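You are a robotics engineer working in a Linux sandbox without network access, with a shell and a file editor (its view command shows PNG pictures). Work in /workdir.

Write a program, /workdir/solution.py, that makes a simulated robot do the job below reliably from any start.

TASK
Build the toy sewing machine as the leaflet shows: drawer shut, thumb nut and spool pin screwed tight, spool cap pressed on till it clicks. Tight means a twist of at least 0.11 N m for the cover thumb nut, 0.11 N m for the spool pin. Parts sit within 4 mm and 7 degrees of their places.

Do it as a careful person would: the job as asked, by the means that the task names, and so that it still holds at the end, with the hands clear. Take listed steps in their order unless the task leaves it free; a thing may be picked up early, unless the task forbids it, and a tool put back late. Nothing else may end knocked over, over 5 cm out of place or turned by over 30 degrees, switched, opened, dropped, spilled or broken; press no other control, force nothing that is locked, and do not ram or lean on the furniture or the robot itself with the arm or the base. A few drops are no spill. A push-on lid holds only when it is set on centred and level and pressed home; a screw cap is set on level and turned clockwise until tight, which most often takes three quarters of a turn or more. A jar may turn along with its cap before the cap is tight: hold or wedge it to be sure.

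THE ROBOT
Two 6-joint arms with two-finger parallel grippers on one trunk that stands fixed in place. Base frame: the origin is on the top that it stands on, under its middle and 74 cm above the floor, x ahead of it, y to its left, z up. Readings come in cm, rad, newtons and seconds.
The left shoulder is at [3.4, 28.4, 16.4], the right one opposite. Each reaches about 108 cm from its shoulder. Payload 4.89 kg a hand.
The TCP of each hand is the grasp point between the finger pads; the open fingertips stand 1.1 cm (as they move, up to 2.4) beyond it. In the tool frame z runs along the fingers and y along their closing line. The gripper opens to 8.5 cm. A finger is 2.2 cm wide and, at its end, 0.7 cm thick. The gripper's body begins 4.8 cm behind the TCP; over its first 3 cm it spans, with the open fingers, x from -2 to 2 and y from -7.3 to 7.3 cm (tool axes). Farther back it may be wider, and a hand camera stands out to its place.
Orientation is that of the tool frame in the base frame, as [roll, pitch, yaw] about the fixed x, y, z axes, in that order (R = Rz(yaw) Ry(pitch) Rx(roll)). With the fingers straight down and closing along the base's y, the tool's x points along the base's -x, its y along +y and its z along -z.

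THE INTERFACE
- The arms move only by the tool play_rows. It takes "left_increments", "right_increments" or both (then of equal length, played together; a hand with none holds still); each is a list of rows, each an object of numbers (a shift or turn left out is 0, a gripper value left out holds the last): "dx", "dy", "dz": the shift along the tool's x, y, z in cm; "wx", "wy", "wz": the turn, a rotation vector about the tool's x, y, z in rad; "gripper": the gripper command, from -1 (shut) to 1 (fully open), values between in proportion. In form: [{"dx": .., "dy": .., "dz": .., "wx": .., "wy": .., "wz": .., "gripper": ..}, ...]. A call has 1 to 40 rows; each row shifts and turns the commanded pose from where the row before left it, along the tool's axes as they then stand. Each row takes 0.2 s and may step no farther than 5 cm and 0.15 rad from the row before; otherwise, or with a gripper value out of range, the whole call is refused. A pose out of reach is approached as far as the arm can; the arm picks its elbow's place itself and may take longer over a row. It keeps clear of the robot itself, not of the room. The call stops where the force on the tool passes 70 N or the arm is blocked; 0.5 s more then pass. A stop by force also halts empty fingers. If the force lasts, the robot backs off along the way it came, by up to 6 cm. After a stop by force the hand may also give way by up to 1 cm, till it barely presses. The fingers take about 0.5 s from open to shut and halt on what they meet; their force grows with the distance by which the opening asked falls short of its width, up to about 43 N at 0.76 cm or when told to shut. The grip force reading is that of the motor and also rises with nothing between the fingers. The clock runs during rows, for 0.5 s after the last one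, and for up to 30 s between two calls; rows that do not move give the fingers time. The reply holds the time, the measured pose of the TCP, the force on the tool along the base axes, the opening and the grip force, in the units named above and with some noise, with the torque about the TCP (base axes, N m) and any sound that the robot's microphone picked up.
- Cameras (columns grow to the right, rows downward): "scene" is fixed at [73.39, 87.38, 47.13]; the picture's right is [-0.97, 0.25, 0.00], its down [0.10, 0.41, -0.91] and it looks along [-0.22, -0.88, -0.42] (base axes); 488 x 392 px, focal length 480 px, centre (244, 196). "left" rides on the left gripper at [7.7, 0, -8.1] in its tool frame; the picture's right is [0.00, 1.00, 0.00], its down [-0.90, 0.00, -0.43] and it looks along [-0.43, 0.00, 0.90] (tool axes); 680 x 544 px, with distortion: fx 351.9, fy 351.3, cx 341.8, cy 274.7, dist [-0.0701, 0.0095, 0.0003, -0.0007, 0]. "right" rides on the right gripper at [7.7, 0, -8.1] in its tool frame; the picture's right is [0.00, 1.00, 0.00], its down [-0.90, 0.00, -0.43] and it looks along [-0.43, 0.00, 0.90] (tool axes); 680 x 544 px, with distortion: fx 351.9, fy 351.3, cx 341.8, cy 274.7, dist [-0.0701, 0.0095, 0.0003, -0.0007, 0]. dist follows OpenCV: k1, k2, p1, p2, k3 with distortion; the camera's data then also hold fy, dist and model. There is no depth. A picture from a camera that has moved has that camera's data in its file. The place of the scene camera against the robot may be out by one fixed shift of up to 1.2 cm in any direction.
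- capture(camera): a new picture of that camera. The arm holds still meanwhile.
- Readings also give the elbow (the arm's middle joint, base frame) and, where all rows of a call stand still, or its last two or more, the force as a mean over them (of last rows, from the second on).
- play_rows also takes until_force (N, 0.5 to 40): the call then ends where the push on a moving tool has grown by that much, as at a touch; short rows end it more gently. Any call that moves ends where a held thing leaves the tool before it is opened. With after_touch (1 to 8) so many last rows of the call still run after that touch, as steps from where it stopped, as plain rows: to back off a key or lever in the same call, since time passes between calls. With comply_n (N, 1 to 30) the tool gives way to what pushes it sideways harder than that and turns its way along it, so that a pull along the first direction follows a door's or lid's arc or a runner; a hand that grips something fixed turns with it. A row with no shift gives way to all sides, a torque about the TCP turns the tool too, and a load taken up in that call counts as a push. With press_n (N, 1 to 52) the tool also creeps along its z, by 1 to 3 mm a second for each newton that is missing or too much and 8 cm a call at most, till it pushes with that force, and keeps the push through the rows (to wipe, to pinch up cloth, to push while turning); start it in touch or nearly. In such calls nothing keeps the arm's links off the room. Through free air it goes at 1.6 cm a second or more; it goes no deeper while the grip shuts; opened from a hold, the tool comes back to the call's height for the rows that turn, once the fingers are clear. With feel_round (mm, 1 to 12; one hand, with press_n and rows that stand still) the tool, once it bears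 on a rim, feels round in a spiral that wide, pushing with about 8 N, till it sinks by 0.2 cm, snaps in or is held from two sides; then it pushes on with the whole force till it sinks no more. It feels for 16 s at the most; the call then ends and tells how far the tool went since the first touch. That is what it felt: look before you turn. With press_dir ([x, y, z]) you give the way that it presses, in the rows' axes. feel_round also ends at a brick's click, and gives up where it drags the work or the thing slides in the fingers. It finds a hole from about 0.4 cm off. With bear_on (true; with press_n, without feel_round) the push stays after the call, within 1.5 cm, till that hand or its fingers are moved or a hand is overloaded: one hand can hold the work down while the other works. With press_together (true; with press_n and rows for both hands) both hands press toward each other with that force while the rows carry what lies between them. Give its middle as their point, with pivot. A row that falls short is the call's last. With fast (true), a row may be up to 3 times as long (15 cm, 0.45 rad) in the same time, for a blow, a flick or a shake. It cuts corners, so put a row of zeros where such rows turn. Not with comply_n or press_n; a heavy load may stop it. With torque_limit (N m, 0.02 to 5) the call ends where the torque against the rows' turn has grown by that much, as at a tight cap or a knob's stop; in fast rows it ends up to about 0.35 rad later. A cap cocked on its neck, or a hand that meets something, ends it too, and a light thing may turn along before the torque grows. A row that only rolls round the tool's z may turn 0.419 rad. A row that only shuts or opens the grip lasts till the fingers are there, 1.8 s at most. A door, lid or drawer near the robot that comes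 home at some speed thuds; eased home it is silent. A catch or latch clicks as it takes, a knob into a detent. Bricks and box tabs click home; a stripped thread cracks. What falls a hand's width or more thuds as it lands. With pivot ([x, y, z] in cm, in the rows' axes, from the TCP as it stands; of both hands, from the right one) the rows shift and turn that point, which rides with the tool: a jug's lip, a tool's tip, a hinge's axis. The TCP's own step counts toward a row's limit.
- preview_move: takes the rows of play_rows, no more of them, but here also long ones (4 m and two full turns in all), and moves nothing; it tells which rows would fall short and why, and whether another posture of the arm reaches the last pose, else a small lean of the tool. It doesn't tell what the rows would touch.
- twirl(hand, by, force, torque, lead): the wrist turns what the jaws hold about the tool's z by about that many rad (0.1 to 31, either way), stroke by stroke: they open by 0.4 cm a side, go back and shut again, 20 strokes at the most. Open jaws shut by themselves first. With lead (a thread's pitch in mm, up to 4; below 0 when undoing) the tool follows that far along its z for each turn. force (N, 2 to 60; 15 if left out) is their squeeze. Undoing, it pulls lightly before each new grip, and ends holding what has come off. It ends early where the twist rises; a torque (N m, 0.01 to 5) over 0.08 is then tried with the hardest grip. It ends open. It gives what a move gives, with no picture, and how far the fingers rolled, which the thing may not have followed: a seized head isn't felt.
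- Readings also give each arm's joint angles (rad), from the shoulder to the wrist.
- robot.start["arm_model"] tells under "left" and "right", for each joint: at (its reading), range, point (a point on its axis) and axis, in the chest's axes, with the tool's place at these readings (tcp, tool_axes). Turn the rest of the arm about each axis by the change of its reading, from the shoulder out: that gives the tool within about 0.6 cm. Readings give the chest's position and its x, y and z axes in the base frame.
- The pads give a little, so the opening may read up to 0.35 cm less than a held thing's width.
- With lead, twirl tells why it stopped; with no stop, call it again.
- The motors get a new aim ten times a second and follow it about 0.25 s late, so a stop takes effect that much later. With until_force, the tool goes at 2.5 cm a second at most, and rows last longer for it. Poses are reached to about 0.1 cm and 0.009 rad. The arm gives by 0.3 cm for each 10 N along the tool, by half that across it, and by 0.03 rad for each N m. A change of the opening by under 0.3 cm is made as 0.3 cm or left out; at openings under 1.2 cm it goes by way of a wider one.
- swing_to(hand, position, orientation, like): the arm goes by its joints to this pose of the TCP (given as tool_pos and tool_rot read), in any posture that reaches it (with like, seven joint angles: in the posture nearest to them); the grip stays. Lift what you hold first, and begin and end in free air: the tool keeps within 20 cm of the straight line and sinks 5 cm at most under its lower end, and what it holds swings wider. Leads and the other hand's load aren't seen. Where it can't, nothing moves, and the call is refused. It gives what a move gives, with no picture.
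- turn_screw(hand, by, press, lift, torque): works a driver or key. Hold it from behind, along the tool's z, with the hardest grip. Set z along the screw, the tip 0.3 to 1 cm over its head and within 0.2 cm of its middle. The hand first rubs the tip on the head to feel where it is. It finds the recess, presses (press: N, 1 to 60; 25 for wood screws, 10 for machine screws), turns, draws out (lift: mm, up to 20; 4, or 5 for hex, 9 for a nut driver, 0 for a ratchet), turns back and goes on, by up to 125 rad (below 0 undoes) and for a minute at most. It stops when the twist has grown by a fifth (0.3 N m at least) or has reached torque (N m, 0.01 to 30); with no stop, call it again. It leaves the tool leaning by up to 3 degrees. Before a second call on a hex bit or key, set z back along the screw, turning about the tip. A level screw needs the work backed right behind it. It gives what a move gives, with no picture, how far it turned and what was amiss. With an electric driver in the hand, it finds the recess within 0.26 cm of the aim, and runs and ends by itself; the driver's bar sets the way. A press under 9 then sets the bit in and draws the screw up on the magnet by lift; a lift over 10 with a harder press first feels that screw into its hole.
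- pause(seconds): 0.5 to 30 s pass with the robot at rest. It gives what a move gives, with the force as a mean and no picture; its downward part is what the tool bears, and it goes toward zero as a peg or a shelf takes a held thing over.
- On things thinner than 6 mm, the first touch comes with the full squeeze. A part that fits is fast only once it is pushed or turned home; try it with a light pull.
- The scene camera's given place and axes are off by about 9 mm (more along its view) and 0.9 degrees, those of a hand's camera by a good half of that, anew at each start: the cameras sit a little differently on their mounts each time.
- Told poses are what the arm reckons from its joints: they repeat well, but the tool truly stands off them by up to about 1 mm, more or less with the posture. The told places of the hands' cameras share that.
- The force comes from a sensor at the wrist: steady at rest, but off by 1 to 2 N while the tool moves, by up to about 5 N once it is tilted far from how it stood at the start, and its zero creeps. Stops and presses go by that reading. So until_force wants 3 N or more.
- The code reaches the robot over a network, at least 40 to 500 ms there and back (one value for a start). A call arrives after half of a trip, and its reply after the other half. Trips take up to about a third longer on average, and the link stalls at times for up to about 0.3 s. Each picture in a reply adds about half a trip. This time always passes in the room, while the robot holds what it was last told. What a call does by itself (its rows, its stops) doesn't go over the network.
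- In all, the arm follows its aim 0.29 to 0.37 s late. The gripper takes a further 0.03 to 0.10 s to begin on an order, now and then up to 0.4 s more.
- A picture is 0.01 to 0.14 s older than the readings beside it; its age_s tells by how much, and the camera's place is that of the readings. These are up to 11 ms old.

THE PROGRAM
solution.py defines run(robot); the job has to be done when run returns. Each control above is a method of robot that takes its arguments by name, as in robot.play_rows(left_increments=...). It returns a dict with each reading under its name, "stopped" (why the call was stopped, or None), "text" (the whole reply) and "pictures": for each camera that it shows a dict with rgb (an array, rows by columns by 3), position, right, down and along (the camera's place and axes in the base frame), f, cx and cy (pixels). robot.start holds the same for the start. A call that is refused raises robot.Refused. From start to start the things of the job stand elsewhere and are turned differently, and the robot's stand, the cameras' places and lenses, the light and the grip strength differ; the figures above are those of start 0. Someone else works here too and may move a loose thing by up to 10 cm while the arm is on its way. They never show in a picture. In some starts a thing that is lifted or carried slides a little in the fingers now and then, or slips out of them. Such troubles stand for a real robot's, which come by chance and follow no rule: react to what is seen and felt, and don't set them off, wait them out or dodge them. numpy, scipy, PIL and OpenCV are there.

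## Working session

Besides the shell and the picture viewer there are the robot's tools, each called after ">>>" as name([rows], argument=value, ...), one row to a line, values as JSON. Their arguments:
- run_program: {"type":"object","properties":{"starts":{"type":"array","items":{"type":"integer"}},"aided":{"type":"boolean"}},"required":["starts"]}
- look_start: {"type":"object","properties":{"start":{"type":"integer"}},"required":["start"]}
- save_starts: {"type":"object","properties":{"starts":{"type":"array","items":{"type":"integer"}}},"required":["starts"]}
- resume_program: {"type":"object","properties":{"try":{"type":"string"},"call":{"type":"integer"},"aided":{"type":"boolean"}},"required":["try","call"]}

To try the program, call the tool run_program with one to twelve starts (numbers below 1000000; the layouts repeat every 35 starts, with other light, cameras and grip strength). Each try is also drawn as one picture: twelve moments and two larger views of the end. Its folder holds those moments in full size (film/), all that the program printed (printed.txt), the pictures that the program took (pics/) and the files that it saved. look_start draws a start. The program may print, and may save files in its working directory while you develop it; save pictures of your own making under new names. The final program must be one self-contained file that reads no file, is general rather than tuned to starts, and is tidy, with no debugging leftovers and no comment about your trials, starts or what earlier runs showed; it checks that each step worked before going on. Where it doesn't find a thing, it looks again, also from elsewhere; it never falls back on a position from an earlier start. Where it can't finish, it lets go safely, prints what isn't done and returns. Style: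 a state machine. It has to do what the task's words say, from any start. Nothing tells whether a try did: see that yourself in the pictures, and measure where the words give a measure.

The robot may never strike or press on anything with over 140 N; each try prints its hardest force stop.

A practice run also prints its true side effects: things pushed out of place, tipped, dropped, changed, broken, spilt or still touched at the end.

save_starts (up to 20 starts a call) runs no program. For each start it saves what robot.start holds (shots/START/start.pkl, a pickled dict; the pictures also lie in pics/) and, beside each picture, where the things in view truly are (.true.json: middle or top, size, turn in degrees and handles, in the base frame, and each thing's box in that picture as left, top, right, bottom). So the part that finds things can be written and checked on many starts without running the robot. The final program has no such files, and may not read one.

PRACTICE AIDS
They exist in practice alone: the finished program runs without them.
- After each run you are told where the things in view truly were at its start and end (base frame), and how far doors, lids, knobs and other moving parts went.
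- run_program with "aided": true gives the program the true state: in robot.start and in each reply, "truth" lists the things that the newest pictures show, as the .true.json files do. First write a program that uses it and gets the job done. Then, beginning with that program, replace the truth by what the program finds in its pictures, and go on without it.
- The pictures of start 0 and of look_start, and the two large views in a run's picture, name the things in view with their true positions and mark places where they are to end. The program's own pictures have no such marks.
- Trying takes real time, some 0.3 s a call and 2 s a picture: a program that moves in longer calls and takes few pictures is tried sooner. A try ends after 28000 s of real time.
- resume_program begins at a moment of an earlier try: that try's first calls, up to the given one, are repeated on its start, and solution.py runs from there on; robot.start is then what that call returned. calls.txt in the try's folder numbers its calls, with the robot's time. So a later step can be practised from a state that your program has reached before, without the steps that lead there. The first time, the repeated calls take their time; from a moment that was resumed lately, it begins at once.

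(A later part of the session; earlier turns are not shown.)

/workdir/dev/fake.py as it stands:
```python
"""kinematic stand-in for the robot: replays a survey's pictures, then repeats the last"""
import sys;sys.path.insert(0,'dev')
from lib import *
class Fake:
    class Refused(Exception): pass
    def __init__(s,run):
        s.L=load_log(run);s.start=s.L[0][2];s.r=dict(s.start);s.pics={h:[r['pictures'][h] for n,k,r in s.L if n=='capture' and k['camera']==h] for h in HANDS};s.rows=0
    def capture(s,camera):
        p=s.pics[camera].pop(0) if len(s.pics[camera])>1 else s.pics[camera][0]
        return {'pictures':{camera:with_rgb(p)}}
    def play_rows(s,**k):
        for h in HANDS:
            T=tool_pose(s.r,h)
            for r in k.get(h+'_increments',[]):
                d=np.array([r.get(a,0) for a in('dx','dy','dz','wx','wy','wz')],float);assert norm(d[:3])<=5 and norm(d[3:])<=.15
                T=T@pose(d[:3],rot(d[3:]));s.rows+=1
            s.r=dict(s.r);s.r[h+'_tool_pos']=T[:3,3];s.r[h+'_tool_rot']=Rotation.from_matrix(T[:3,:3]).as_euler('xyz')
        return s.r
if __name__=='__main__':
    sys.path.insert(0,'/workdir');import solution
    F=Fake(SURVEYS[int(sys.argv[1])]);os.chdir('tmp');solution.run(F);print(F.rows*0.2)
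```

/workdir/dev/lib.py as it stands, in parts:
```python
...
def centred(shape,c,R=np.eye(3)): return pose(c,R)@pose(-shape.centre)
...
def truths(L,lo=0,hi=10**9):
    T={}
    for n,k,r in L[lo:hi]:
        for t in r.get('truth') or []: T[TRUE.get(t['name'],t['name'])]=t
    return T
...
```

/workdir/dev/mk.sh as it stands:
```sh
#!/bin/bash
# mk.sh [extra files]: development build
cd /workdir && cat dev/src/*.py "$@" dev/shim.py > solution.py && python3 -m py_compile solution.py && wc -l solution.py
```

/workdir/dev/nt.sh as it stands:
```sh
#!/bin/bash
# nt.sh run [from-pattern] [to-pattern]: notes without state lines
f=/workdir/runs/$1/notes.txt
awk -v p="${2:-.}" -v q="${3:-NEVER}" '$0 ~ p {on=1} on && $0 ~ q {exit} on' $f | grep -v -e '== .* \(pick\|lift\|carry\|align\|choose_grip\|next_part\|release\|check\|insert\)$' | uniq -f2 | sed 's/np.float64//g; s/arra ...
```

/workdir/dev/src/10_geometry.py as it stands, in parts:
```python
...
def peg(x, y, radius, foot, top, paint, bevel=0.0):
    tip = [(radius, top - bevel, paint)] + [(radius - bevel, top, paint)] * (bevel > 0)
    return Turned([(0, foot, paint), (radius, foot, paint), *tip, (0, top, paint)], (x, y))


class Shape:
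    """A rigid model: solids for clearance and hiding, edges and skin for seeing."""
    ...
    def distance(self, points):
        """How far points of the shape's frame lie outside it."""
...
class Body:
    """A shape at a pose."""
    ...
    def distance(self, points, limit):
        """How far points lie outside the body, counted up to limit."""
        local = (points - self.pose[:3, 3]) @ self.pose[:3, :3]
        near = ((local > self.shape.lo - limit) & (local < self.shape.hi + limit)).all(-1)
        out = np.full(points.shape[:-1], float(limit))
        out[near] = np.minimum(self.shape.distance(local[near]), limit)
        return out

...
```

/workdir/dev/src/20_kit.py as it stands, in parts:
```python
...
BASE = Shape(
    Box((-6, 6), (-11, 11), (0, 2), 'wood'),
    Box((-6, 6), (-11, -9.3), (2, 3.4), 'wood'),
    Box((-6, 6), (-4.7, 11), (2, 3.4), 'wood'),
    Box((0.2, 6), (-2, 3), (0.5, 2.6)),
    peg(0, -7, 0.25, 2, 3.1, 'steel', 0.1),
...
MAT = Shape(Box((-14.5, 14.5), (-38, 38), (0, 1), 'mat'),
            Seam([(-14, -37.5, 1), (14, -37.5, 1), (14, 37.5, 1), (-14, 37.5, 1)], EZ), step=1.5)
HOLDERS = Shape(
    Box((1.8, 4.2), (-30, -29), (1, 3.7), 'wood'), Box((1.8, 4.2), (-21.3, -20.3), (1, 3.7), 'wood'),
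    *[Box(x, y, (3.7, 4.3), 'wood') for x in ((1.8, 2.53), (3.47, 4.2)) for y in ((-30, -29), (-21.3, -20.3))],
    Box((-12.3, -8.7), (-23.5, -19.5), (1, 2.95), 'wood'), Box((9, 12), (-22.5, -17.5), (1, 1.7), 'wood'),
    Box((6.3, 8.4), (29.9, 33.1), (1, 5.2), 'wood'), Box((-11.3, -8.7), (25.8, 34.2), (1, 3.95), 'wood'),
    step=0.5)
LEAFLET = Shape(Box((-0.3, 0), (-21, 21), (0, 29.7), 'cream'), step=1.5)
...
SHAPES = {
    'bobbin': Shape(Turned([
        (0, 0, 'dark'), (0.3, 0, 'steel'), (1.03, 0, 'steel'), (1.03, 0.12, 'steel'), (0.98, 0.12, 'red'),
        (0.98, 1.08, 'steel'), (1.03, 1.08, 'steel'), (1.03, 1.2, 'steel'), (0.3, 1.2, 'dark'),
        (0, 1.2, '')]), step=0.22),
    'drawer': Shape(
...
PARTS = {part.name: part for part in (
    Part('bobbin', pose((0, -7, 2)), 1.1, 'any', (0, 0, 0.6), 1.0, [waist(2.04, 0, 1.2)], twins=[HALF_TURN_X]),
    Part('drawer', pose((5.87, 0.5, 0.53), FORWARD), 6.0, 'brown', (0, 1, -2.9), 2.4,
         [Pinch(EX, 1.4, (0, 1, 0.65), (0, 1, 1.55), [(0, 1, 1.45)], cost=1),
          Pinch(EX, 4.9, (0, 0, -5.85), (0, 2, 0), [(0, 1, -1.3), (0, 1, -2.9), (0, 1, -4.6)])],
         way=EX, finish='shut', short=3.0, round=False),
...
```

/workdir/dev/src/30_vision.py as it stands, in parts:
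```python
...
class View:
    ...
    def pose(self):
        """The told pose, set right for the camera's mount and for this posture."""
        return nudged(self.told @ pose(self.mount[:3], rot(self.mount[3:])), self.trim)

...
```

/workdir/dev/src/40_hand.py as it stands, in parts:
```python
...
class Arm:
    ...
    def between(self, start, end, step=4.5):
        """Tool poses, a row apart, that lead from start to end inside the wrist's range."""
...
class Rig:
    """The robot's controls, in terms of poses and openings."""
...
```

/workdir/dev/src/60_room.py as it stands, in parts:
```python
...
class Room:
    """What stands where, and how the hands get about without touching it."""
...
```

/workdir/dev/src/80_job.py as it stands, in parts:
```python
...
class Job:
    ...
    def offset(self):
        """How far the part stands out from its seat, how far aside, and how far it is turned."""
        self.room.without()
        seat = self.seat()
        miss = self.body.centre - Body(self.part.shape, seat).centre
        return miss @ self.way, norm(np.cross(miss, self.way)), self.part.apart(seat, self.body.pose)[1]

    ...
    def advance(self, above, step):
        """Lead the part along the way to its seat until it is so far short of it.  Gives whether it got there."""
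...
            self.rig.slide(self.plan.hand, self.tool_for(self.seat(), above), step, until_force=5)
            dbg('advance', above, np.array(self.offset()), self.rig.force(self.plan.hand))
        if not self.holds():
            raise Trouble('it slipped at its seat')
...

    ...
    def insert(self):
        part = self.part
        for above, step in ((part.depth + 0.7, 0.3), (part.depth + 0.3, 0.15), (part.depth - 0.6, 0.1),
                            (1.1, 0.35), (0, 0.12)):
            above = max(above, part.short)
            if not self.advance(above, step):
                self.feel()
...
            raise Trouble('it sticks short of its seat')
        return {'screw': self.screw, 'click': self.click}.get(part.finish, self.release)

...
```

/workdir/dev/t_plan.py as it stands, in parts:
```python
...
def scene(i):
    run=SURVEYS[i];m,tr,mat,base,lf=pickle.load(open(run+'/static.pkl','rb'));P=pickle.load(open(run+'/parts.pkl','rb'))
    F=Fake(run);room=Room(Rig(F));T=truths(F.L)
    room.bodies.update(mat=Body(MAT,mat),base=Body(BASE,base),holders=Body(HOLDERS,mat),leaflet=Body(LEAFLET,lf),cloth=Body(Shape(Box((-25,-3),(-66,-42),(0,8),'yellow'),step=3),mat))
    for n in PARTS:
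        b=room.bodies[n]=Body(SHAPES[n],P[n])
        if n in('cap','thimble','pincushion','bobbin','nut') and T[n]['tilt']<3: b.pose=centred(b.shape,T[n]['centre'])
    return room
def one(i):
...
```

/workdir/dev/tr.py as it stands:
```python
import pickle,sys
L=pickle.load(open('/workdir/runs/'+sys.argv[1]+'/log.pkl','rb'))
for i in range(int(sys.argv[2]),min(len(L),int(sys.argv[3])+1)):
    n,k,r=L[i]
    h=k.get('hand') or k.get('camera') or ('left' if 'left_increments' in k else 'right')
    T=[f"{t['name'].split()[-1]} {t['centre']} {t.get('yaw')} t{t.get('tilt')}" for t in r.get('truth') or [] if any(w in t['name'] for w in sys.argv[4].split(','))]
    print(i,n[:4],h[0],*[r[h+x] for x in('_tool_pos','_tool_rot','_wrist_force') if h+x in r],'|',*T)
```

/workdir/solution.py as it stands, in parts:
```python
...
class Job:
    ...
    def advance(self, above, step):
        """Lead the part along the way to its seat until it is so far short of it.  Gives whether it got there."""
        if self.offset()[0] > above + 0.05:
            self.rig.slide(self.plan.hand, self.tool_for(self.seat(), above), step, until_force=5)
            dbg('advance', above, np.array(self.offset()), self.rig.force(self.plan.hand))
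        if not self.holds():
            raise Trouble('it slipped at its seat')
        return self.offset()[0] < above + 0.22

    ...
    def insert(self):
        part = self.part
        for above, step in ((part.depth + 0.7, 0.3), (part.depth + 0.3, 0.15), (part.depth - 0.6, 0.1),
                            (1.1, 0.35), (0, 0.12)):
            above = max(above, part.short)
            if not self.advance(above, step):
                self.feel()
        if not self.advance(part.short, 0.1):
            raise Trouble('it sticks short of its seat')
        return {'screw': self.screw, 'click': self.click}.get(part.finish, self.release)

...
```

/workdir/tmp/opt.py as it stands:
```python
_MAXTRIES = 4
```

```bash
cd /workdir; R=$(ls -t runs | head -1); echo $R; dev/nt.sh $R | grep -v -e 'before pick' -e gripped -e '] held' | head -120
```

```text
016_start2
[0] == cover locate
[5] look: no way left
[7] located .61 .07 .01 [ 45.49 -22.99 .98] tilt .80
[7] plan left True 1.22 .74 4.20 6.20 [ . 1. -. -.01 -. -1. ] [ .03 .99 .02 -.00 .02 -1. ]
[22] machine .65 [.01 .02 . ]
[22] aligned: in tool [ .03 -.01 -.03 -.00 .00 .00]
[22] == cover hook
[23] hook .70 .14 6.59 [3.51 .16 .10] [-.6 .09 -.27]
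[24] hook .30 .14 6.59 [3.16 .16 .10] [-.34 .05 . ]
[25] hook -.45 .14 6.59 [2.32 .16 .10] [-.59 -.08 -.25]
[26] hook -.42 .14 6.59 [2.39 .11 .10] [-.9 -1.35 -.73]
[27] hook -.50 .07 6.59 [2.17 .05 .04] [-.65 .75 2.16]
[28] hook -.65 0 6.59 [1.75 .04 .03] [-.5 .69 -.52]
[29] advance 1.10 [1.1 .07 .00] [-.89 -.8 .28]
[30] advance 0 [.07 .09 .00] [-.69 -.01 .25]
[31] advance .00 [.07 .09 .00] [-.67 -.2 .36]
[38] machine .45 [-.02 .00 -.00]
[38] check [.53 .62 .62] .07 .05 .00
[38] == nut locate
[38] look: no way right
[44] located .47 .16 .06 [43.12 30.68 1.11] tilt 1.11
[44] plan left True 2.22 1.04 2.44 4.44 [-.88 .46 .01 -.01 -.00 -1. ] [-.41 .90 .03 -.00 .03 -1. ]
[59] machine .68 [.00 .02 .00]
[59] aligned: in tool [-.01 .00 .02 -.00 -.01 . ]
[60] advance 1.90 [1.90 .02 .00] [-.32 -.15 -.16]
[61] advance 1.50 [1.55 .03 .00] [-.29 -.33 .08]
[62] advance .62 [.63 .02 .00] [-.27 -.08 -1.12]
[62] == nut screw
[66] >> twirl {'hand': 'left', 'by': 25, 'force': 25, 'torque': .16, 'lead': 1.5} fingers rolled: 17.80 / strokes: 7 F [.1, -.2, .0] gap 3.61
[66] twirled [-.02 .09 -.17] [-.18 -.56 .35]
[67] >> twirl {'hand': 'left', 'by': 25, 'force': 25, 'torque': .16, 'lead': 1.5} fingers rolled: 15.70 / strokes: 6 F [-.2, -.2, -.1] gap 3.61
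[67] twirled [-.07 .02 -.51] [-.38 -.28 .18]
[68] >> twirl {'hand': 'left', 'by': 25, 'force': 25, 'torque': .16, 'lead': 1.5} fingers rolled: 3.94 / strokes: 4 / stopped: the twist at the wrist rose to the torque asked for F [-.3, -.2, .6] gap 3.68
[68] twirled [-.23 .06 -.61] [-.15 -.22 .42]
[69] >> twirl {'hand': 'left', 'by': 25, 'force': 25, 'torque': .16, 'lead': 1.5} fingers rolled: .0 / strokes: 2 / stopped: the twist at the wrist rose to the torque asked for F [-.3, -.3, .1] gap 3.80
[69] twirled [-.29 .06 -.59] [-.15 -.14 .15]
[75] machine .48 [-.01 .00 -.00]
[75] check [.15 .56 .55] -.04 .18 .00
[75] == pin square_arm
[79] machine .62 [-.01 -.00 .00]
[79] arm head -.38
[87] machine .60 [ .00 -.03 -.00]
[87] arm head .01
[87] == pin locate
[93] located .36 .08 .02 [41.21 37.92 2.25] tilt 91.38
[93] plan left False 3.32 1.52 2.46 4.46 [-.66 -.18 .72 -.69 -.19 -.69 ] [ .35 .61 -.70 -.35 -.61 -.70]
[106] aligned: in tool [-.17 -.01 -.03 -.01 -.04 .01]
[106] == pin set_down
[110] == pin locate
[117] located .51 .09 .00 [59.01 25.01 1.05] tilt .06
[117] plan left True 1.10 .64 2.46 4.46 [-.97 .24 .00 -.00 . -1. ] [-.01 1. . -. . -1. ]
[131] machine .57 [-.02 -.01 -.00]
[131] aligned: in tool [-.02 .00 -.05 .00 -.01 . ]
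[132] advance 1.90 [1.86 .04 .00] [-.55 -.16 .54]
[133] advance 1.50 [1.46 .04 .00] [-.47 -.2 .41]
[134] advance .70 [.69 .02 .00] [-1.39 1.54 1.34]
[134] == pin screw
[138] >> twirl {'hand': 'left', 'by': 25, 'force': 25, 'torque': .16, 'lead': 1.5} fingers rolled: 17.10 / strokes: 6 F [-.5, -.3, .5] gap 3.75
[138] twirled [-.04 .05 -.35] [-.57 -.31 .23]
[139] >> twirl {'hand': 'left', 'by': 25, 'force': 25, 'torque': .16, 'lead': 1.5} fingers rolled: 15.70 / strokes: 6 F [-.6, .1, .2] gap 3.73
[139] twirled [-.08 .03 -.59] [-.56 .02 .17]
[140] >> twirl {'hand': 'left', 'by': 25, 'force': 25, 'torque': .16, 'lead': 1.5} fingers rolled: 5.37 / strokes: 4 / stopped: the twist at the wrist rose to the torque asked for F [-.7, -.1, .0] gap 3.68
[140] twirled [-.10 .05 -.73] [-.86 -.07 -.06]
[141] >> twirl {'hand': 'left', 'by': 25, 'force': 25, 'torque': .16, 'lead': 1.5} fingers rolled: .0 / strokes: 2 / stopped: the twist at the wrist rose to the torque asked for F [-.4, .0, -.3] gap 3.75
[141] twirled [-.12 .06 -.72] [-.61 -.16 -.06]
[147] machine .63 [-.09 .05 .01 ]
[147] check [.45 .44 .43] -.00 .03 .00
[147] == needle bar locate
[153] located .43 .09 .00 [38.97 32.35 9.46] tilt .28
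[153] plan left True 1.63 1.04 1.40 3.40 [-.78 -.62 -.00 -.00 .00 -1. ] [-.39 .91 .02 -.00 .02 -1. ]
[167] machine .65 [-.01 .02 -. ]
[167] aligned: in tool [-.02 -.00 -.06 -.00 -.00 . ]
[168] advance 9.10 [9.15 .05 .00] [-.39 .15 -.17]
[169] advance 8.70 [8.68 .04 .00] [-.44 .15 -.05]
[170] advance 7.80 [7.80 .06 .00] [-.38 .43 .09]
[171] advance 1.10 [.99 .08 .00] [-.22 .1 .21]
[172] advance 0 [.03 .04 .00] [ 2.51 -.47 2.65]
[179] machine .57 [ .04 -.04 -.00]
[179] check [.34 .42 .42] -.09 .03 .01
[179] == presser bar locate
[185] located .36 .09 .00 [38.99 37.56 10.85] tilt .10
[185] plan left True 1.62 1.04 1.40 3.40 [-.92 -.38 . -.00 .00 -1. ] [-.85 .52 .00 -.00 .00 -1. ]
[199] machine .66 [-.05 .02 .00]
[199] aligned: in tool [ .03 -.00 -.06 -.00 .00 -. ]
[200] advance 10.50 [10.41 .09 .00] [-.28 .15 -.36]
[201] advance 10.10 [9.99 .02 .00] [-.32 -.02 -.21]
[202] advance 9.20 [9.08 .04 .00] [-.47 .21 -.41]
[203] advance 1.10 [.92 .03 .00] [-.35 .72 -.46]
[204] >> {'until_force': 5} r10 TOUCH F [-.6, .5, .7] gap 1.31
[204] advance 0 [.26 .08 .00] [-.6 .5 .7]
[205] >> {'press_n': 5, 'feel_round': 2.5} went: [-.08, .13, .01] / r3 it sank and bears again, or is held from two sides F [-.7, -.2, .3] gap 1.31
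[205] felt [.26 .10 .00] [-.93 .65 4.33]
[205] TROUBLE it does not go into its seat
[205] == presser bar recover
[207] plan left True .13 0 1.30 3.30 [-.84 .52 .00 -.00 -.01 -1. ] [-.79 .60 . -.00 -.00 -1. ]
[211] look: no way right
[214] machine .61 [-.05 -.01 .00]
[214] aligned: in tool [-.02 .00 .19 -.00 .00 -. ]
[215] advance 10.50 [10.58 .10 .00] [-.28 .27 -.77]
[216] advance 10.10 [10.17 .11 .00] [-.63 .11 -.82]
[217] advance 9.20 [9.26 .08 .00] [-.3 .33 -.77]
[218] advance 1.10 [1.07 .04 .00] [-.35 .66 -.55]
[219] advance 0 [.05 .01 .00] [.55 3.15 2.11]
[220] advance .00 [.06 .03 .00] [-.65 1.25 2.31]
[226] machine .60 [ .01 .01 -. ]
[226] check [.30 .33 .33] -.02 .04 .00
[226] == spool locate
[232] located .46 .11 .00 [29.04 32.43 1.47] tilt 90.24
[232] plan left True 2.66 .63 3.00 5.00 [-.70 -.00 .71 -.71 -.00 -.70] [ .28 .64 -.70 -.28 -.64 -.70]
[246] machine .54 [-.05 -.03 .00]
[246] aligned: in tool [-.15 -.05 -.08 .00 . -.00]
[247] advance 6.00 [5.99 .07 .00] [-2.81 2.12 -2.11]
[248] advance 5.60 [5.61 .06 .00] [-2.9 2.43 -2.04]
[249] advance 4.70 [4.72 .06 .00] [-2.82 2.11 -2. ]
[250] advance 1.10 [1.10 .01 .00] [-2.75 2.06 -1.95]
[251] >> {'until_force': 5} r12 TOUCH F [-2.6, 1.9, -.8] gap 3.08
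[251] advance 0 [.18 .00 .00] [-3.86 2.5 3.8 ]
[252] >> {'until_force': 5} r4 TOUCH F [-2.8, 2.1, -1.2] gap 3.08
[252] advance .00 [.17 .00 .00] [-3.64 2.38 3.66]
[259] machine .66 [-.00 -.00 . ]
```

```bash
cd /workdir; dev/nt.sh 016_start2 'cap locate' | grep -v -e 'before pick' -e gripped -e '] held'; python3 - <<'E'
from dev.ed import *
sub(80,"        if self.offset()[0] > above + 0.05:","        if self.offset()[0] > above + 0.12:")
sub(80,"        return self.offset()[0] < above + 0.22","        return self.offset()[0] < max(above + 0.22, 0.36)")
sub(80,"        if not self.advance(part.short, 0.1):","        if self.offset()[0] > part.short + 0.36 and not self.advance(part.short, 0.1):")
E
cat tmp/plan_all.txt | cut -c1-420; sed -n 1,40p dev/t_find.py
```

```text
[259] == cap locate
[265] located .55 .05 .02 [59.39 12.28 1.02] tilt .41
[265] plan left True 1.96 1.10 1.80 3.80 [-.73 -.67 -.00 .00 .00 -1. ] [-.98 .15 -.00 .00 .00 -1. ]
[278] machine .66 [.01 .00 . ]
[278] aligned: in tool [-.01 -.01 -.05 .00 .01 . ]
[279] advance 1.40 [1.4 .04 .00] [-.3 -.02 -.66]
[280] advance 1.00 [1.04 .01 .00] [-.43 -.02 -.7 ]
[281] >> {'until_force': 5} r7 TOUCH F [-1.1, -.5, -.2] gap 1.79
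[281] advance .15 [.64 .05 .00] [-1.1 -.5 -.2]
[282] >> {'press_n': 5, 'feel_round': 2.5} went: [.0, -.02, -.52] / r3 it sank and bears again, or is held from two sides F [-.7, .2, .6] gap 1.79
[282] felt [.12 .06 .00] [-1.56 -.04 2.78]
[282] == cap click
[283] >> {'press_n': 25, 'press_dir': [.01362488711345664, -.01530087513397451, .998571027675858]} heard: snap F [-5.1, 3.5, 25.2] gap 1.79
[283] pressed [-.31 .06 .00] [-4.36 2.91 20.71]
[290] machine .67 [-.03 -.03 -.00]
[290] check [.47 .48 .48 ] -.05 .02 .00
[290] == finish
{'bobbin': 390, 'drawer': 2988, 'plate': 3424, 'pincushion': 410, 'thimble': 410, 'pillar': 5090, 'knob': 364, 'arm': 3062, 'shaft': 1587, 'cover': 4228, 'nut': 402, 'pin': 418, 'needle bar': 402, 'presser bar': 402, 'spool': 836, 'cap': 390} 5.77739691734314
0: | bobbin l c4.9 g1.4 w2.04+2.0 42/0 3s | thimble r REST c2.9 g1.8 w1.88+0.8 15/0 1s | thimble r REST c4.0 g1.6 w1.88+2.0 30/40 0s | NONE knob | nut l REST c4.4 g1.5 w2.44+2.0 45/25 1s [16s]
1: | NONE drawer | NONE arm [14s]
2: [8s]
3: | pillar r REST c1.6 g0.6 w4.2+2.0 15/15 1s [10s]
4: | knob r c4.8 g1.6 w2.8+2.0 30/0 1s | NONE spool [9s]
5: | drawer l REST c2.4 g0.7 w4.9+2.0 39/30 2s | plate l c5.5 g2.5 w7.6+0.9 30/30 1s | thimble l REST c2.6 g1.0 w1.88+1.4 15/40 1s | NONE arm | shaft r c4.5 g1.3 w1.4+2.0 45/15 2s | nut l REST c3.9 g1.5 w2.44+2.0 11/25 2s | pin l REST c4.6 g3.3 w2.46+0.8 21/15 1s [15s]
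6: | NONE thimble | knob l c5.7 g1.6 w2.8+2.0 31/0 2s | nut l REST c5.1 g1.5 w2.44+2.0 45/25 1s | nut l REST c3.0 g1.5 w2.44+2.0 30/10 0s [12s]
7: | drawer r c4.1 g2.1 w1.4+2.0 14/15 0s [11s]
8: | pincushion l REST c5.0 g1.4 w3.25+2.0 60/40 1s | NONE knob | spool l c4.8 g0.6 w3.0+2.0 14/75 1s [11s]
9: | drawer r REST c0.9 g0.6 w4.9+2.0 11/0 2s | drawer r REST c0.7 g0.6 w4.9+2.0 0/0 2s | drawer r REST c0.7 g0.6 w4.9+2.0 0/0 2s | knob r c5.2 g1.6 w2.8+2.0 30/0 2s [17s]
10: | NONE thimble | pin l REST c7.3 g1.8 w2.46+2.0 30/60 0s [12s]
11: | drawer r REST c0.8 g0.6 w4.9+2.0 0/0 2s | drawer r REST c0.7 g0.6 w4.9+2.0 0/0 2s | drawer r REST c0.7 g0.6 w4.9+2.0 0/0 2s | pin l REST c5.7 g1.9 w2.46+2.0 32/60 0s [14s]
12: | bobbin l REST c2.8 g2.1 w2.04+0.8 15/0 1s | bobbin l REST c3.6 g1.6 w2.04+2.0 45/25 1s | NONE drawer | thimble l REST c3.2 g1.1 w1.88+2.0 9/55 1s | nut l REST c2.0 g1.5 w2.44+0.8 15/15 2s [14s]
13: | drawer r REST c0.7 g0.6 w4.9+2.0 0/0 1s | drawer r REST c0.7 g0.6 w4.9+2.0 0/0 2s | drawer r REST c0.7 g0.6 w4.9+2.0 0/0 1s | knob l c5.3 g1.6 w2.8+2.0 30/0 3s | NONE nut [19s]
14: | pin l REST c5.5 g1.9 w2.46+0.8 33/60 0s [10s]
15: | drawer r c4.1 g2.1 w1.4+2.0 15/15 1s | knob r c4.4 g1.6 w2.8+2.0 17/0 1s | NONE nut | pin r REST c4.1 g1.8 w2.46+2.0 30/60 0s [11s]
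16: | NONE bobbin | pincushion l c7.2 g1.4 w3.25+0.8 60/60 1s | pillar l REST c2.6 g0.5 w4.2+2.0 30/30 0s | pillar l REST c0.7 g0.4 w4.2+2.0 15/15 1s | pillar l REST c0.7 g0.4 w4.2+2.0 15/15 1s | knob l REST c5.0 g1.5 w2.8+2.0 31/15 1s [12s]
17: | drawer r REST c0.7 g0.6 w4.9+2.0 1/0 1s | drawer r REST c0.7 g0.6 w4.9+2.0 0/0 2s | drawer r REST c0.7 g0.6 w4.9+2.0 0/0 2s [14s]
18: | drawer r REST c0.9 g0.6 w4.9+2.0 0/0 1s | drawer l REST c0.7 g0.6 w4.9+2.0 0/0 2s | drawer l REST c0.7 g0.6 w4.9+2.0 0/0 2s | thimble l REST c1.6 g1.0 w1.88+0.8 4/0 0s | thimble l REST c1.0 g0.8 w1.88+2.0 0/0 1s | thimble l REST c1.0 g0.8 w1.88+2.0 0/0 1s | NONE nut [17s]
19: | bobbin l c4.6 g1.5 w2.04+2.0 30/30 1s | NONE pincushion | NONE thimble | knob l REST c4.6 g1.5 w2.8+2.0 32/15 1s | NONE nut [11s]
20: | knob l REST c3.8 g1.4 w2.8+2.0 31/15 2s | NONE nut | pin l REST c4.6 g1.3 w2.46+0.8 46/45 1s [12s]
21: | drawer r REST c0.7 g0.6 w4.9+2.0 1/0 2s | drawer r REST c0.7 g0.6 w4.9+2.0 0/0 2s | drawer r REST c0.7 g0.6 w4.9+2.0 0/0 2s | pincushion l REST c2.9 g1.2 w3.25+2.0 23/15 1s | pincushion l REST c3.1 g1.0 w3.25+2.0 15/55 0s | knob l c4.7 g1.6 w2.8+2.0 16/0 2s | nut l REST c2.7 g1.4 w2.44+0.8 15/15 1s | NONE pin | NONE spool [16s]
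22: | NONE cover [10s]
23: [8s]
import sys;sys.path.insert(0,'dev')
from dims import *
def one(i):
    run=SURVEYS[i];L,V,mat,base,lf=survey(run);T=truths(L);P=pickle.load(open(run+'/parts.pkl','rb'));t=time.time()
    B=dict(mat=mat,base=base,leaflet=lf,holders=Body(HOLDERS,mat.pose))
    c=find_clutter(V,mat,[lf])
    if c: B['clutter']=c
    S=Search(V,list(PARTS),B)
    for n,p in PARTS.items():
        if p.home is not None: S.consider(n,(mat.pose@p.home)[None],reach=.3,rounds=2)
    F=S.scan(mat.pose[:3,3]+[-33,-53,.3],mat.pose[:3,3]+[25,53,13],(2,4,8))
    ims=[];out=f'{i} {time.time()-t:.0f}s '+(f'cloth {c.shape.lo[:2]-mat.pose[:2,3]} {c.shape.hi[:2]-mat.pose[:2,3]}' if c else 'no cloth')
    for n,p in PARTS.items():
        if n not in F:
            out+=f' | MISS {n}';b=Body(p.shape,P[n]);ims+=[draw(v,[b],b,size=150,label=f'{i} {n}') for v in best_views(V,b.centre,4)];continue
        sc=[s for s,k,b in S.sightings if b is F[n]][0];d,a=p.apart(P[n],F[n].pose);d=norm(F[n].centre-T[n]['centre'])
        if n in('cap','thimble','pincushion'): a=abs(np.arccos(F[n].pose[2,2])-np.radians(T[n]['tilt']))
        if d>.45 or a>.2:
            out+=f' | BAD {n} {sc:.2f} d{d:.1f} a{a:.2f} at {F[n].centre-mat.pose[:3,3]}'
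            for b in (F[n],Body(p.shape,P[n])): ims+=[draw(v,[b],b,size=150,label=f'{i} {n}') for v in best_views(V,b.centre,2)]
        elif sc<.3: out+=f' | low {n} {sc:.2f}'
    return out,ims
I=[]
np.set_printoptions(precision=0)
for r,ims in pmap(one,[int(a) for a in sys.argv[1:]] or range(25)): print(r,flush=True);I+=ims
if I: sheet(I,12)
```

```bash
cd /workdir; python3 - <<'E'
from dev.ed import *
sub('dev/t_find.py',"    ims=[];out=","    pickle.dump(({n:b.pose for n,b in {**B,**F}.items()},[p.at for p in c.shape.pieces] if c else None),open(run+'/found.pkl','wb'))\n    ims=[];out=")
sub('dev/t_find.py',"reach=.3,rounds=2)","rivals=False,reach=.3)")
E
dev/mk.sh tmp/opt.py; (nohup python3 dev/t_find.py > tmp/find_all.txt 2>&1 &) ; sleep 2; echo started
```

```text
2320 solution.py
started
```

>>> run_program(starts=[3,7,9,11], aided=true)

```text
start 3: the program ran to its end; ended at 2116 s after 743 calls; force stops 0; side effects: none; picture: runs/017_start3/film.png
truly, at the start (base frame, cm): toy drawer middle [61.6, -37.4, 2.0], turned -3.0 degrees; toy bobbin middle [52.1, 26.6, 1.6], turned 107.0 degrees; toy needle plate middle [59.5, -25.0, 2.2], turned 90.0 degrees; toy thimble middle [63.0, -5.8, 2.1], turned -67.0 degrees; toy pincushion middle [49.4, 21.3, 2.5], turned -30.0 degrees; toy pillar middle [69.3, 6.0, 2.5], turned 9.0 degrees; tension knob middle [57.4, 26.5, 4.0], turned 90.0 degrees; toy arm middle [30.6, -34.7, 3.5], turned 154.0 degrees; handwheel shaft middle [52.0, -29.9, 4.1], turned 90.0 degrees; top cover middle [45.5, -33.0, 1.7], turned 90.0 degrees; needle bar middle [39.0, 22.4, 6.0], turned 90.0 degrees; presser bar middle [39.0, 27.6, 6.7], turned 90.0 degrees; toy spool middle [67.4, 15.9, 1.5],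 turned -98.0 degrees; cover thumb nut middle [52.8, 34.1, 1.2], turned 5.0 degrees; spool pin middle [43.7, 21.2, 2.2], turned 103.0 degrees; spool cap middle [54.6, -11.9, 1.7], turned -53.0 degrees
truly, at the end (base frame, cm): toy drawer middle [49.3, -3.8, 2.6], turned 92.0 degrees; toy needle plate middle [45.8, -11.4, 4.9], turned -88.0 degrees; toy thimble middle [49.8, -3.8, 5.5], turned -114.0 degrees; toy pincushion middle [41.5, -4.0, 5.9], turned -175.0 degrees; toy pillar middle [45.4, 2.6, 8.3], turned 92.0 degrees; tension knob middle [47.4, 2.7, 8.2], turned 94.0 degrees; toy arm middle [45.6, -4.5, 12.9], turned 92.0 degrees; handwheel shaft middle [46.3, -0.3, 13.2], turned 92.0 degrees; top cover middle [45.5, -1.9, 14.7], turned 92.0 degrees; needle bar middle [46.6, -12.6, 11.8], turned 58.0 degrees; presser bar middle [45.0, -10.3, 11.1], turned 30.0 degrees; toy spool middle [44.4, 1.5, 19.8], turned -107.0 degrees; cover thumb nut middle [44.6, -5.0, 16.1], turned -164.0 degrees; spool pin middle [44.4, 1.5, 19.1], turned -100.0 degrees; spool cap middle [44.4, 1.5, 22.8], turned -34.0 degrees
cover: it does not go on the studs
nut: no clear way for the left hand
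nut: no clear way for the left hand
pin: it has slid in the fingers, or its seat has moved
spool: it has slid in the fingers, or its seat has moved
The sewing machine is built.
calls 744 cpu 169

start 7: the program ran to its end; ended at 279 s after 115 calls; force stops 0; side effects: toy drawer is still touched; picture: runs/017_start7/film.png
truly, at the start (base frame, cm): toy drawer middle [59.4, -28.8, 2.0], turned -155.0 degrees; toy bobbin middle [57.1, 18.0, 1.6], turned 170.0 degrees; toy needle plate middle [59.5, -15.0, 2.2], turned 90.0 degrees; toy thimble middle [58.0, 32.6, 2.1], turned 69.0 degrees; toy pincushion middle [59.7, 42.9, 2.5], turned 82.0 degrees; toy pillar middle [49.2, 30.8, 4.9], turned 127.0 degrees; tension knob middle [57.4, 36.5, 4.0], turned 90.0 degrees; toy arm middle [38.3, -23.3, 4.6], turned 69.0 degrees; handwheel shaft middle [65.0, -2.2, 2.2], turned -149.0 degrees; top cover middle [48.2, -22.5, 1.7], turned -91.0 degrees; needle bar middle [39.0, 32.4, 6.0], turned 90.0 degrees; presser bar middle [39.0, 37.6, 6.7], turned 90.0 degrees; toy spool middle [36.1, 9.9, 3.2], turned -173.0 degrees; cover thumb nut middle [63.0, 6.8, 1.7], turned 135.0 degrees; spool pin middle [63.9, 32.9, 2.2], turned -126.0 degrees; spool cap middle [55.0, 6.4, 1.7], turned 153.0 degrees
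truly, at the end (base frame, cm): toy drawer middle [56.6, 5.9, 7.8], turned 92.0 degrees; toy bobbin middle [45.8, -1.8, 3.6], turned 110.0 degrees; toy needle plate middle [59.5, -15.0, 2.2], turned 90.0 degrees; toy thimble middle [58.0, 32.6, 2.1], turned 69.0 degrees; toy pincushion middle [59.7, 42.9, 2.5], turned 82.0 degrees; toy pillar middle [49.2, 30.8, 4.9], turned 128.0 degrees; tension knob middle [57.5, 36.5, 4.0], turned 90.0 degrees; toy arm middle [38.3, -23.3, 4.6], turned 69.0 degrees; handwheel shaft middle [65.0, -2.2, 2.2], turned -149.0 degrees; top cover middle [48.2, -22.5, 1.7], turned -91.0 degrees; presser bar middle [39.0, 37.6, 6.7], turned 90.0 degrees; toy spool middle [36.1, 9.9, 3.2], turned -173.0 degrees; cover thumb nut middle [63.0, 6.8, 1.7], turned 135.0 degrees; spool pin middle [63.9, 32.9, 2.2], turned -126.0 degrees; spool cap middle [54.5, 6.4, 1.7], turned 154.0 degrees; toy machine project board middle [49.0, 5.0, 2.6], turned 90.0 degrees
drawer: it has slid in the fingers, or its seat has moved
drawer: it has slid in the fingers, or its seat has moved
drawer: no way to move it
drawer: no way to move it
dev stop
calls 116 cpu 68

start 9: the program ran to its end; ended at 2145 s after 684 calls; force stops 0; side effects: none; picture: runs/017_start9/film.png
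truly, at the start (base frame, cm): toy drawer middle [63.2, -33.8, 1.8], turned -125.0 degrees; toy bobbin middle [55.4, 30.8, 1.6], turned -132.0 degrees; toy needle plate middle [59.5, -15.0, 2.2], turned 90.0 degrees; toy thimble middle [63.0, 27.4, 2.1], turned -143.0 degrees; toy pincushion middle [54.8, -7.6, 2.5], turned -16.0 degrees; toy pillar middle [63.4, 8.6, 4.9], turned -31.0 degrees; tension knob middle [57.4, 36.5, 4.0], turned 90.0 degrees; toy arm middle [38.5, -20.6, 4.6], turned 90.0 degrees; handwheel shaft middle [52.0, -19.9, 4.1], turned 90.0 degrees; top cover middle [45.5, -23.0, 1.7], turned 90.0 degrees; needle bar middle [39.0, 32.4, 6.0], turned 90.0 degrees; presser bar middle [39.0, 37.6, 6.7], turned 90.0 degrees; toy spool middle [35.8, 16.2, 3.2], turned -121.0 degrees; cover thumb nut middle [49.8, 23.4, 1.7], turned 101.0 degrees; spool pin middle [54.6, 16.8, 2.2], turned -29.0 degrees; spool cap middle [54.7, 8.6, 1.7], turned 103.0 degrees
truly, at the end (base frame, cm): toy drawer middle [48.1, 6.3, 2.6], turned 96.0 degrees; toy needle plate middle [45.0, -1.4, 4.9], turned -84.0 degrees; toy thimble middle [48.6, 6.4, 5.5], turned -96.0 degrees; toy pincushion middle [40.2, 5.7, 5.9], turned 1.0 degrees; toy pillar middle [43.7, 12.5, 8.3], turned 95.0 degrees; tension knob middle [45.7, 12.7, 8.2], turned 100.0 degrees; toy arm middle [44.2, 5.4, 12.9], turned 94.0 degrees; handwheel shaft middle [44.7, 9.7, 13.2], turned 94.0 degrees; top cover middle [44.0, 8.0, 14.7], turned 94.0 degrees; needle bar middle [45.6, -2.7, 11.8], turned -10.0 degrees; presser bar middle [44.0, -0.4, 11.1], turned 29.0 degrees; toy spool middle [42.8, 11.4, 19.8], turned -95.0 degrees; cover thumb nut middle [43.3, 4.9, 16.1], turned 29.0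 degrees; spool pin middle [42.8, 11.4, 19.1], turned -134.0 degrees; spool cap middle [42.8, 11.4, 22.8], turned 33.0 degrees
bobbin: it has moved
drawer: it has slid in the fingers, or its seat has moved
The sewing machine is built.
calls 685 cpu 183

start 11: the program ran to its end; ended at 506 s after 190 calls; force stops 0; side effects: none; picture: runs/017_start11/film.png
truly, at the start (base frame, cm): toy drawer middle [63.0, -43.8, 2.0], turned -11.0 degrees; toy bobbin middle [63.3, 9.6, 1.6], turned -116.0 degrees; toy needle plate middle [59.5, -30.0, 2.2], turned 90.0 degrees; toy thimble middle [44.3, 14.0, 2.1], turned 49.0 degrees; toy pincushion middle [64.9, 27.1, 2.0], turned 77.0 degrees; toy pillar middle [43.4, -25.1, 4.9], turned -13.0 degrees; tension knob middle [57.4, 21.5, 4.0], turned 90.0 degrees; toy arm middle [28.3, -36.6, 3.4], turned 175.0 degrees; handwheel shaft middle [52.0, -34.9, 4.1], turned 90.0 degrees; top cover middle [45.5, -38.0, 1.7], turned 90.0 degrees; needle bar middle [39.0, 17.4, 6.0], turned 90.0 degrees; presser bar middle [39.0, 22.6, 6.7], turned 90.0 degrees; toy spool middle [67.1, 1.0, 1.5], turned 90.0 degrees; cover thumb nut middle [57.5, 5.2, 1.7], turned 109.0 degrees; spool pin middle [40.9, 28.8, 2.2], turned -163.0 degrees; spool cap middle [60.5, -11.0, 1.7], turned -49.0 degrees
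truly, at the end (base frame, cm): toy drawer middle [47.1, -9.7, 2.6], turned 93.0 degrees; toy bobbin middle [41.7, -17.4, 3.6], turned 167.0 degrees; toy needle plate middle [59.5, -30.0, 2.2], turned 90.0 degrees; toy thimble middle [44.3, 14.0, 2.1], turned 49.0 degrees; toy pincushion middle [64.9, 27.1, 2.0], turned 77.0 degrees; toy pillar middle [43.4, -25.1, 4.9], turned -13.0 degrees; tension knob middle [57.5, 21.5, 4.0], turned 90.0 degrees; toy arm middle [28.2, -36.6, 3.4], turned 175.0 degrees; handwheel shaft middle [52.0, -34.9, 4.1], turned 90.0 degrees; top cover middle [45.5, -38.0, 1.7], turned 90.0 degrees; needle bar middle [39.0, 17.4, 6.0], turned 90.0 degrees; presser bar middle [39.0, 22.6, 6.7], turned 90.0 degrees; toy spool middle [67.1, 1.0, 1.5], turned 90.0 degrees; cover thumb nut middle [53.3, 13.7, 1.7], turned 114.0 degrees; spool pin middle [40.9, 28.8, 2.2], turned -163.0 degrees; spool cap middle [62.0, -11.5, 1.7], turned -52.0 degrees
drawer: it is not in its seat
drawer: it did not come away
drawer: it did not come away
drawer: the base is not to be seen
dev stop
calls 191 cpu 128
```

```bash
cd /workdir; dev/nt.sh 017_start7 'drawer locate' | grep -v -e 'before pick' -e gripped; echo; dev/nt.sh 017_start11 'drawer locate' | grep -v -e 'before pick' -e gripped; cat tmp/find_all.txt | cut -c1-200
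```

```text
[83] == drawer locate
[89] located .38 .06 .03 [ 58.44 -26.89 1.05] tilt 89.39
[89] plan right True 1.08 .54 4.90 6.90 [-.42 .90 .01 -.01 .00 -1. ] [ 1. .02 -. -. . -1. ]
[105] machine .57 [.00 .02 .00]
[105] held [.21 .39 .43] 3
[105] aligned: in tool [-.10 -.03 .04 .02 -.15 .00]
[105] TROUBLE it has slid in the fingers, or its seat has moved
[105] == drawer recover
[106] plan right True .28 0 4.90 6.90 [ 1. .02 -. . -.00 -1. ] [ .98 .03 .15 .15 -.01 -.98]
[113] machine .57 [.00 .00 . ]
[113] held [.16 .32 .41] 3
[113] aligned: in tool [-.18 .03 .10 -.00 -.19 -. ]
[113] TROUBLE it has slid in the fingers, or its seat has moved
[113] == drawer recover
[114] TROUBLE no way to move it
[114] == drawer recover
[115] TROUBLE no way to move it
[115] == drawer recover

[81] == drawer locate
[87] located .41 .10 .01 [ 62.65 -45.86 1.02] tilt 89.52
[87] plan right True 1.14 .54 4.90 6.90 [-.19 -.98 .00 -.00 -.00 -1. ] [ 1. -. -. -. . -1.]
[99] look: no way left
[102] machine .63 [-.01 .02 .00]
[102] held [.47 .48 .48] 3
[102] aligned: in tool [-.02 .01 -.00 .00 .00 -. ]
[102] == drawer steady
[104] advance 6.70 [6.70 .08 .00] [-.09 .25 .03]
[105] advance 6.30 [6.32 .00 .00] [ .46 -.07 .22]
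[106] advance 5.40 [5.44 .03 .00] [ .53 -.19 .36]
[107] advance 3.00 [3.04 .06 .00] [.48 .02 .85]
[109] == drawer push
[113] >> {'until_force': 4} r8 TOUCH F [.3, .1, -.3] gap .00
[113] pushed 3.04 2.81 [ .3 .1 -.3]
[118] machine .53 [-.21 -.04 -.00]
[118] check [.23 .44 .29] .01 .46 .14
[118] TROUBLE it is not in its seat
[118] == drawer recover
[120] == drawer locate
[126] located .25 .68 .10 [51.05 -9.47 1.76] tilt 91.92
[126] plan right False 2.66 2.48 1.40 3.40 [-.99 -.00 .03 -.03 .00 -.99] [-.86 -.5 -. . . -1. ]
[135] >> {'until_force': 8} r6 TOUCH F [.1, -.6, .3] gap 1.36
[135] TROUBLE it did not come away
[135] == drawer recover
[136] >> {'until_force': 8} r6 TOUCH F [.4, -.1, .9] gap 1.36
[136] TROUBLE it did not come away
[136] == drawer recover
[138] plan right False .08 0 1.40 3.40 [-1. -.00 .00 -.00 -.00 -1. ] [-.5 .86 . -. . -1. ]
[143] held [.36 .52 .46] 2
[143] aligned: in tool [-.07 -.01 -.07 .01 -.00 .01]
[143] == drawer set_down
[147] == drawer locate
[154] located .39 .11 .01 [59.05 -4.74 1.03 ] tilt 89.84
[154] plan right True 1.09 .54 4.90 6.90 [ .50 -.86 .00 .01 .00 -1. ] [ 1. -.00 -. -. . -1. ]
[162] plan right True .20 0 4.90 6.90 [ .50 -.86 . .01 .00 -1. ] [ 1. -.00 -.00 -.00 . -1. ]
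[166] look: no way left
[169] machine .63 [-.02 .05 .00]
[169] held [.48 .48 .48] 3
[169] aligned: in tool [-.00 -.00 .01 -.00 .00 -.00]
[169] == drawer steady
[170] advance 6.70 [6.72 .01 .00] [.01 .52 .24]
[171] advance 6.30 [6.33 .03 .00] [-.09 -.24 .29]
[172] >> {'until_force': 5} r7 TOUCH F [-.8, 1.7, .5] gap 4.88
[172] advance 5.40 [5.96 .04 .00] [-.8 1.7 .5]
[173] >> {'press_n': 5, 'feel_round': 2.5} went: [-3.95, -.05, .06] F [2.9, .2, .2] gap 4.88
[173] felt [-1.9 .19 .05] [2.45 .11 1.59]
[175] == drawer push
[180] pushed -1.90 -1.79 [ .52 -.44 .2 ]
[190] machine .17 [-4.19 -.39 .02]
[190] TROUBLE the base is not to be seen
[190] == drawer recover
0 31s cloth [-25. -57.] [ -3. -43.]
1 26s cloth [-25. -65.] [ -3. -39.]
2 38s cloth [-25. -61.] [ -3. -43.] | low pincushion 0.29
3 36s cloth [-25. -65.] [ -3. -39.]
4 108s cloth [-25. -61.] [ -3. -43.]
5 127s cloth [-25. -65.] [-3. 69.] | BAD pincushion 0.36 d0.4 a0.20 at [-4. 28.  3.]
6 42s cloth [-26. -65.] [ -4. -43.]
7 52s cloth [-25. -65.] [ -3. -43.]
8 37s cloth [-17. -53.] [ -3. -43.] | BAD pincushion 0.37 d0.3 a0.22 at [ 5. 37.  3.]
9 28s cloth [-25. -61.] [ -3. -43.]
10 36s cloth [-25. -61.] [ -3. -43.]
11 33s cloth [-25. -65.] [ -3. -39.]
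12 46s cloth [-25. -61.] [ -3. -43.] | low bobbin 0.28
13 49s cloth [-25. -61.] [ -3. -39.]
14 32s cloth [-25. -65.] [ -3. -43.]
15 25s cloth [-25. -65.] [ -3. -39.] | BAD pincushion 0.33 d0.4 a0.22 at [-5. 28.  3.]
16 49s cloth [-25. -65.] [ -3. -43.] | low bobbin 0.23
17 31s cloth [-25. -65.] [ -3. -43.]
18 31s cloth [-25. -61.] [ -3. -43.]
19 28s cloth [-25. -65.] [ -3. -43.] | BAD pincushion 0.42 d0.2 a0.23 at [12. 38.  3.]
20 40s cloth [-25. -65.] [ -3. -43.] | low pincushion 0.25
21 33s cloth [-21. -65.] [ -3. -43.]
22 40s cloth [-25. -65.] [ -3. -39.]
23 73s cloth [-25. -65.] [21. 61.] | low knob 0.30 | low presser bar 0.30
24 30s cloth [-25. -61.] [ -3. -43.]
```

```bash
cd /workdir; python3 dev/tr.py 017_start7 94 113 drawer | sed 's/, / /g' | cut -d'|' -f2 | tr '\n' ';'; python3 - <<'E'
from dev.ed import *
between('dev/t_plan.py',"def scene(i):","def one(i):",'''def scene(i):
    run=SURVEYS[i];P,c=pickle.load(open(run+'/found.pkl','rb'))
    F=Fake(run);room=Room(Rig(F));T=truths(F.L)
    shapes = dict(SHAPES, mat=MAT, base=BASE, holders=HOLDERS, leaflet=LEAFLET)
    room.bodies.update({n:Body(shapes[n],p) for n,p in P.items() if n!='clutter'})
    c=[p for p in c if min(room.bodies[n].distance(np.array([[*p,1.]]),9)[0] for n in PARTS)>6]
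    room.bodies['clutter']=Body(Shape(*[peg(x, y, 3, 0, 8, 'yellow') for x, y in c], step=3),pose())
    for n in PARTS:
        b=room.bodies[n]
        if n in('cap','thimble','pincushion','bobbin','nut') and T[n]['tilt']<3: b.pose=centred(b.shape,T[n]['centre'])
    return room
''')
E
python3 dev/t_plan.py "$(seq -s, 0 23)," > tmp/plan_all.txt; cat tmp/plan_all.txt | sed 's/ [0-9]*s\b//g' | tail -n +2
```

```text
 drawer [59.4 -28.8 2.0] -155.0 t0; drawer [59.3 -28.8 2.0] -155.0 t0; drawer [59.3 -28.8 4.5] -155.0 t0; drawer [59.3 -28.8 4.5] -155.0 t0; drawer [56.7 5.9 3.2] 91.0 t9; drawer [56.7 5.9 3.2] 91.0 t9; drawer [56.7 5.9 3.2] 91.0 t9; drawer [56.7 6.0 3.2] 91.0 t9; drawer [56.7 6.0 3.2] 91.0 t9; drawer [56.6 6.0 3.2] 91.0 t10; drawer [56.6 6.0 3.2] 91.0 t10; drawer [56.6 6.0 3.2] 91.0 t10; drawer [56.6 5.9 5.3] 91.0 t9; drawer [56.8 6.0 3.2] 92.0 t10; drawer [56.8 6.0 3.2] 92.0 t11; drawer [56.7 6.0 3.2] 92.0 t11; drawer [56.7 6.0 3.2] 92.0 t11; drawer [56.7 6.0 3.2] 92.0 t11; drawer [56.7 6.0 3.2] 92.0 t11; drawer [56.7 6.0 3.2] 92.0 t11;0: | bobbin l c4.8 g1.4 w2.04+2.0 42/0 | thimble r REST c2.7 g1.8 w1.88+0.8 15/0 | thimble r REST c4.0 g1.6 w1.88+2.0 30/40 | NONE knob | nut l REST c4.4 g1.5 w2.44+2.0 45/25 [16s]
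1: | NONE drawer | NONE arm [14s]
2: [8s]
3: | pillar r REST c1.6 g0.6 w4.2+2.0 15/15 [10s]
4: | knob r c4.9 g1.6 w2.8+2.0 30/0 | NONE spool [9s]
5: | plate l c5.4 g2.5 w7.6+0.9 31/30 | thimble l REST c1.4 g1.0 w1.88+2.0 3/0 | thimble l REST c3.1 g1.6 w1.88+2.0 30/40 | NONE arm | shaft r c4.5 g1.3 w1.4+2.0 45/15 | nut r REST c3.6 g1.4 w2.44+2.0 11/10 | pin l REST c4.9 g3.3 w2.46+0.8 21/15 [12s]
6: | NONE thimble | knob l c7.2 g2.4 w2.8+2.0 31/0 | nut l REST c5.1 g1.5 w2.44+2.0 45/25 | nut l REST c3.0 g1.5 w2.44+2.0 30/10 [13s]
7: [10s]
8: | pincushion l REST c5.0 g1.4 w3.25+2.0 60/40 | NONE knob | spool l c4.7 g0.6 w3.0+2.0 15/75 [11s]
9: | knob r c5.9 g1.6 w2.8+2.0 31/0 [11s]
10: | NONE thimble | pin l REST c5.1 g1.8 w2.46+2.0 30/60 [11s]
11: | pin l REST c4.8 g1.5 w2.46+0.8 60/30 [8s]
12: | bobbin l REST c2.8 g2.1 w2.04+0.8 15/0 | bobbin l REST c3.6 g1.6 w2.04+2.0 45/25 | NONE drawer | thimble l REST c3.3 g1.1 w1.88+2.0 13/55 | nut l REST c2.0 g1.5 w2.44+0.8 15/15 [13s]
13: | drawer r REST c0.7 g0.6 w4.9+2.0 0/0 | drawer r REST c0.7 g0.6 w4.9+2.0 0/0 | drawer r REST c0.7 g0.6 w4.9+2.0 0/0 | knob l c6.7 g2.4 w2.8+2.0 31/0 | NONE nut [23s]
14: | pin l REST c5.5 g1.9 w2.46+0.8 33/60 [10s]
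15: | knob r REST c3.1 g1.5 w2.8+2.0 15/15 | NONE nut [13s]
16: | NONE bobbin | pincushion l c7.0 g1.4 w3.25+0.8 60/60 | pillar l REST c2.4 g0.4 w4.2+2.0 30/30 | pillar l REST c0.7 g0.4 w4.2+2.0 15/15 | pillar l REST c0.7 g0.4 w4.2+2.0 15/15 | NONE knob [12s]
17: [9s]
18: | thimble l REST c1.3 g0.8 w1.88+0.8 2/0 | thimble l REST c1.0 g0.8 w1.88+2.0 0/0 | thimble l REST c1.0 g0.8 w1.88+2.0 0/0 | NONE nut [13s]
19: | bobbin l c4.6 g1.5 w2.04+2.0 30/30 | NONE pincushion | NONE thimble | knob l REST c4.7 g1.4 w2.8+2.0 32/15 | NONE nut [11s]
20: | knob l REST c3.9 g2.1 w2.8+2.0 17/15 | NONE nut | pin l REST c4.5 g1.5 w2.46+2.0 59/30 [11s]
21: | pincushion l REST c2.8 g1.2 w3.25+2.0 23/15 | pincushion l REST c3.1 g1.0 w3.25+2.0 15/55 | knob l c4.7 g1.6 w2.8+2.0 16/0 | nut l REST c2.8 g1.4 w2.44+0.8 15/15 | NONE pin | NONE spool [10s]
22: | NONE cover [10s]
23: [9s]
```

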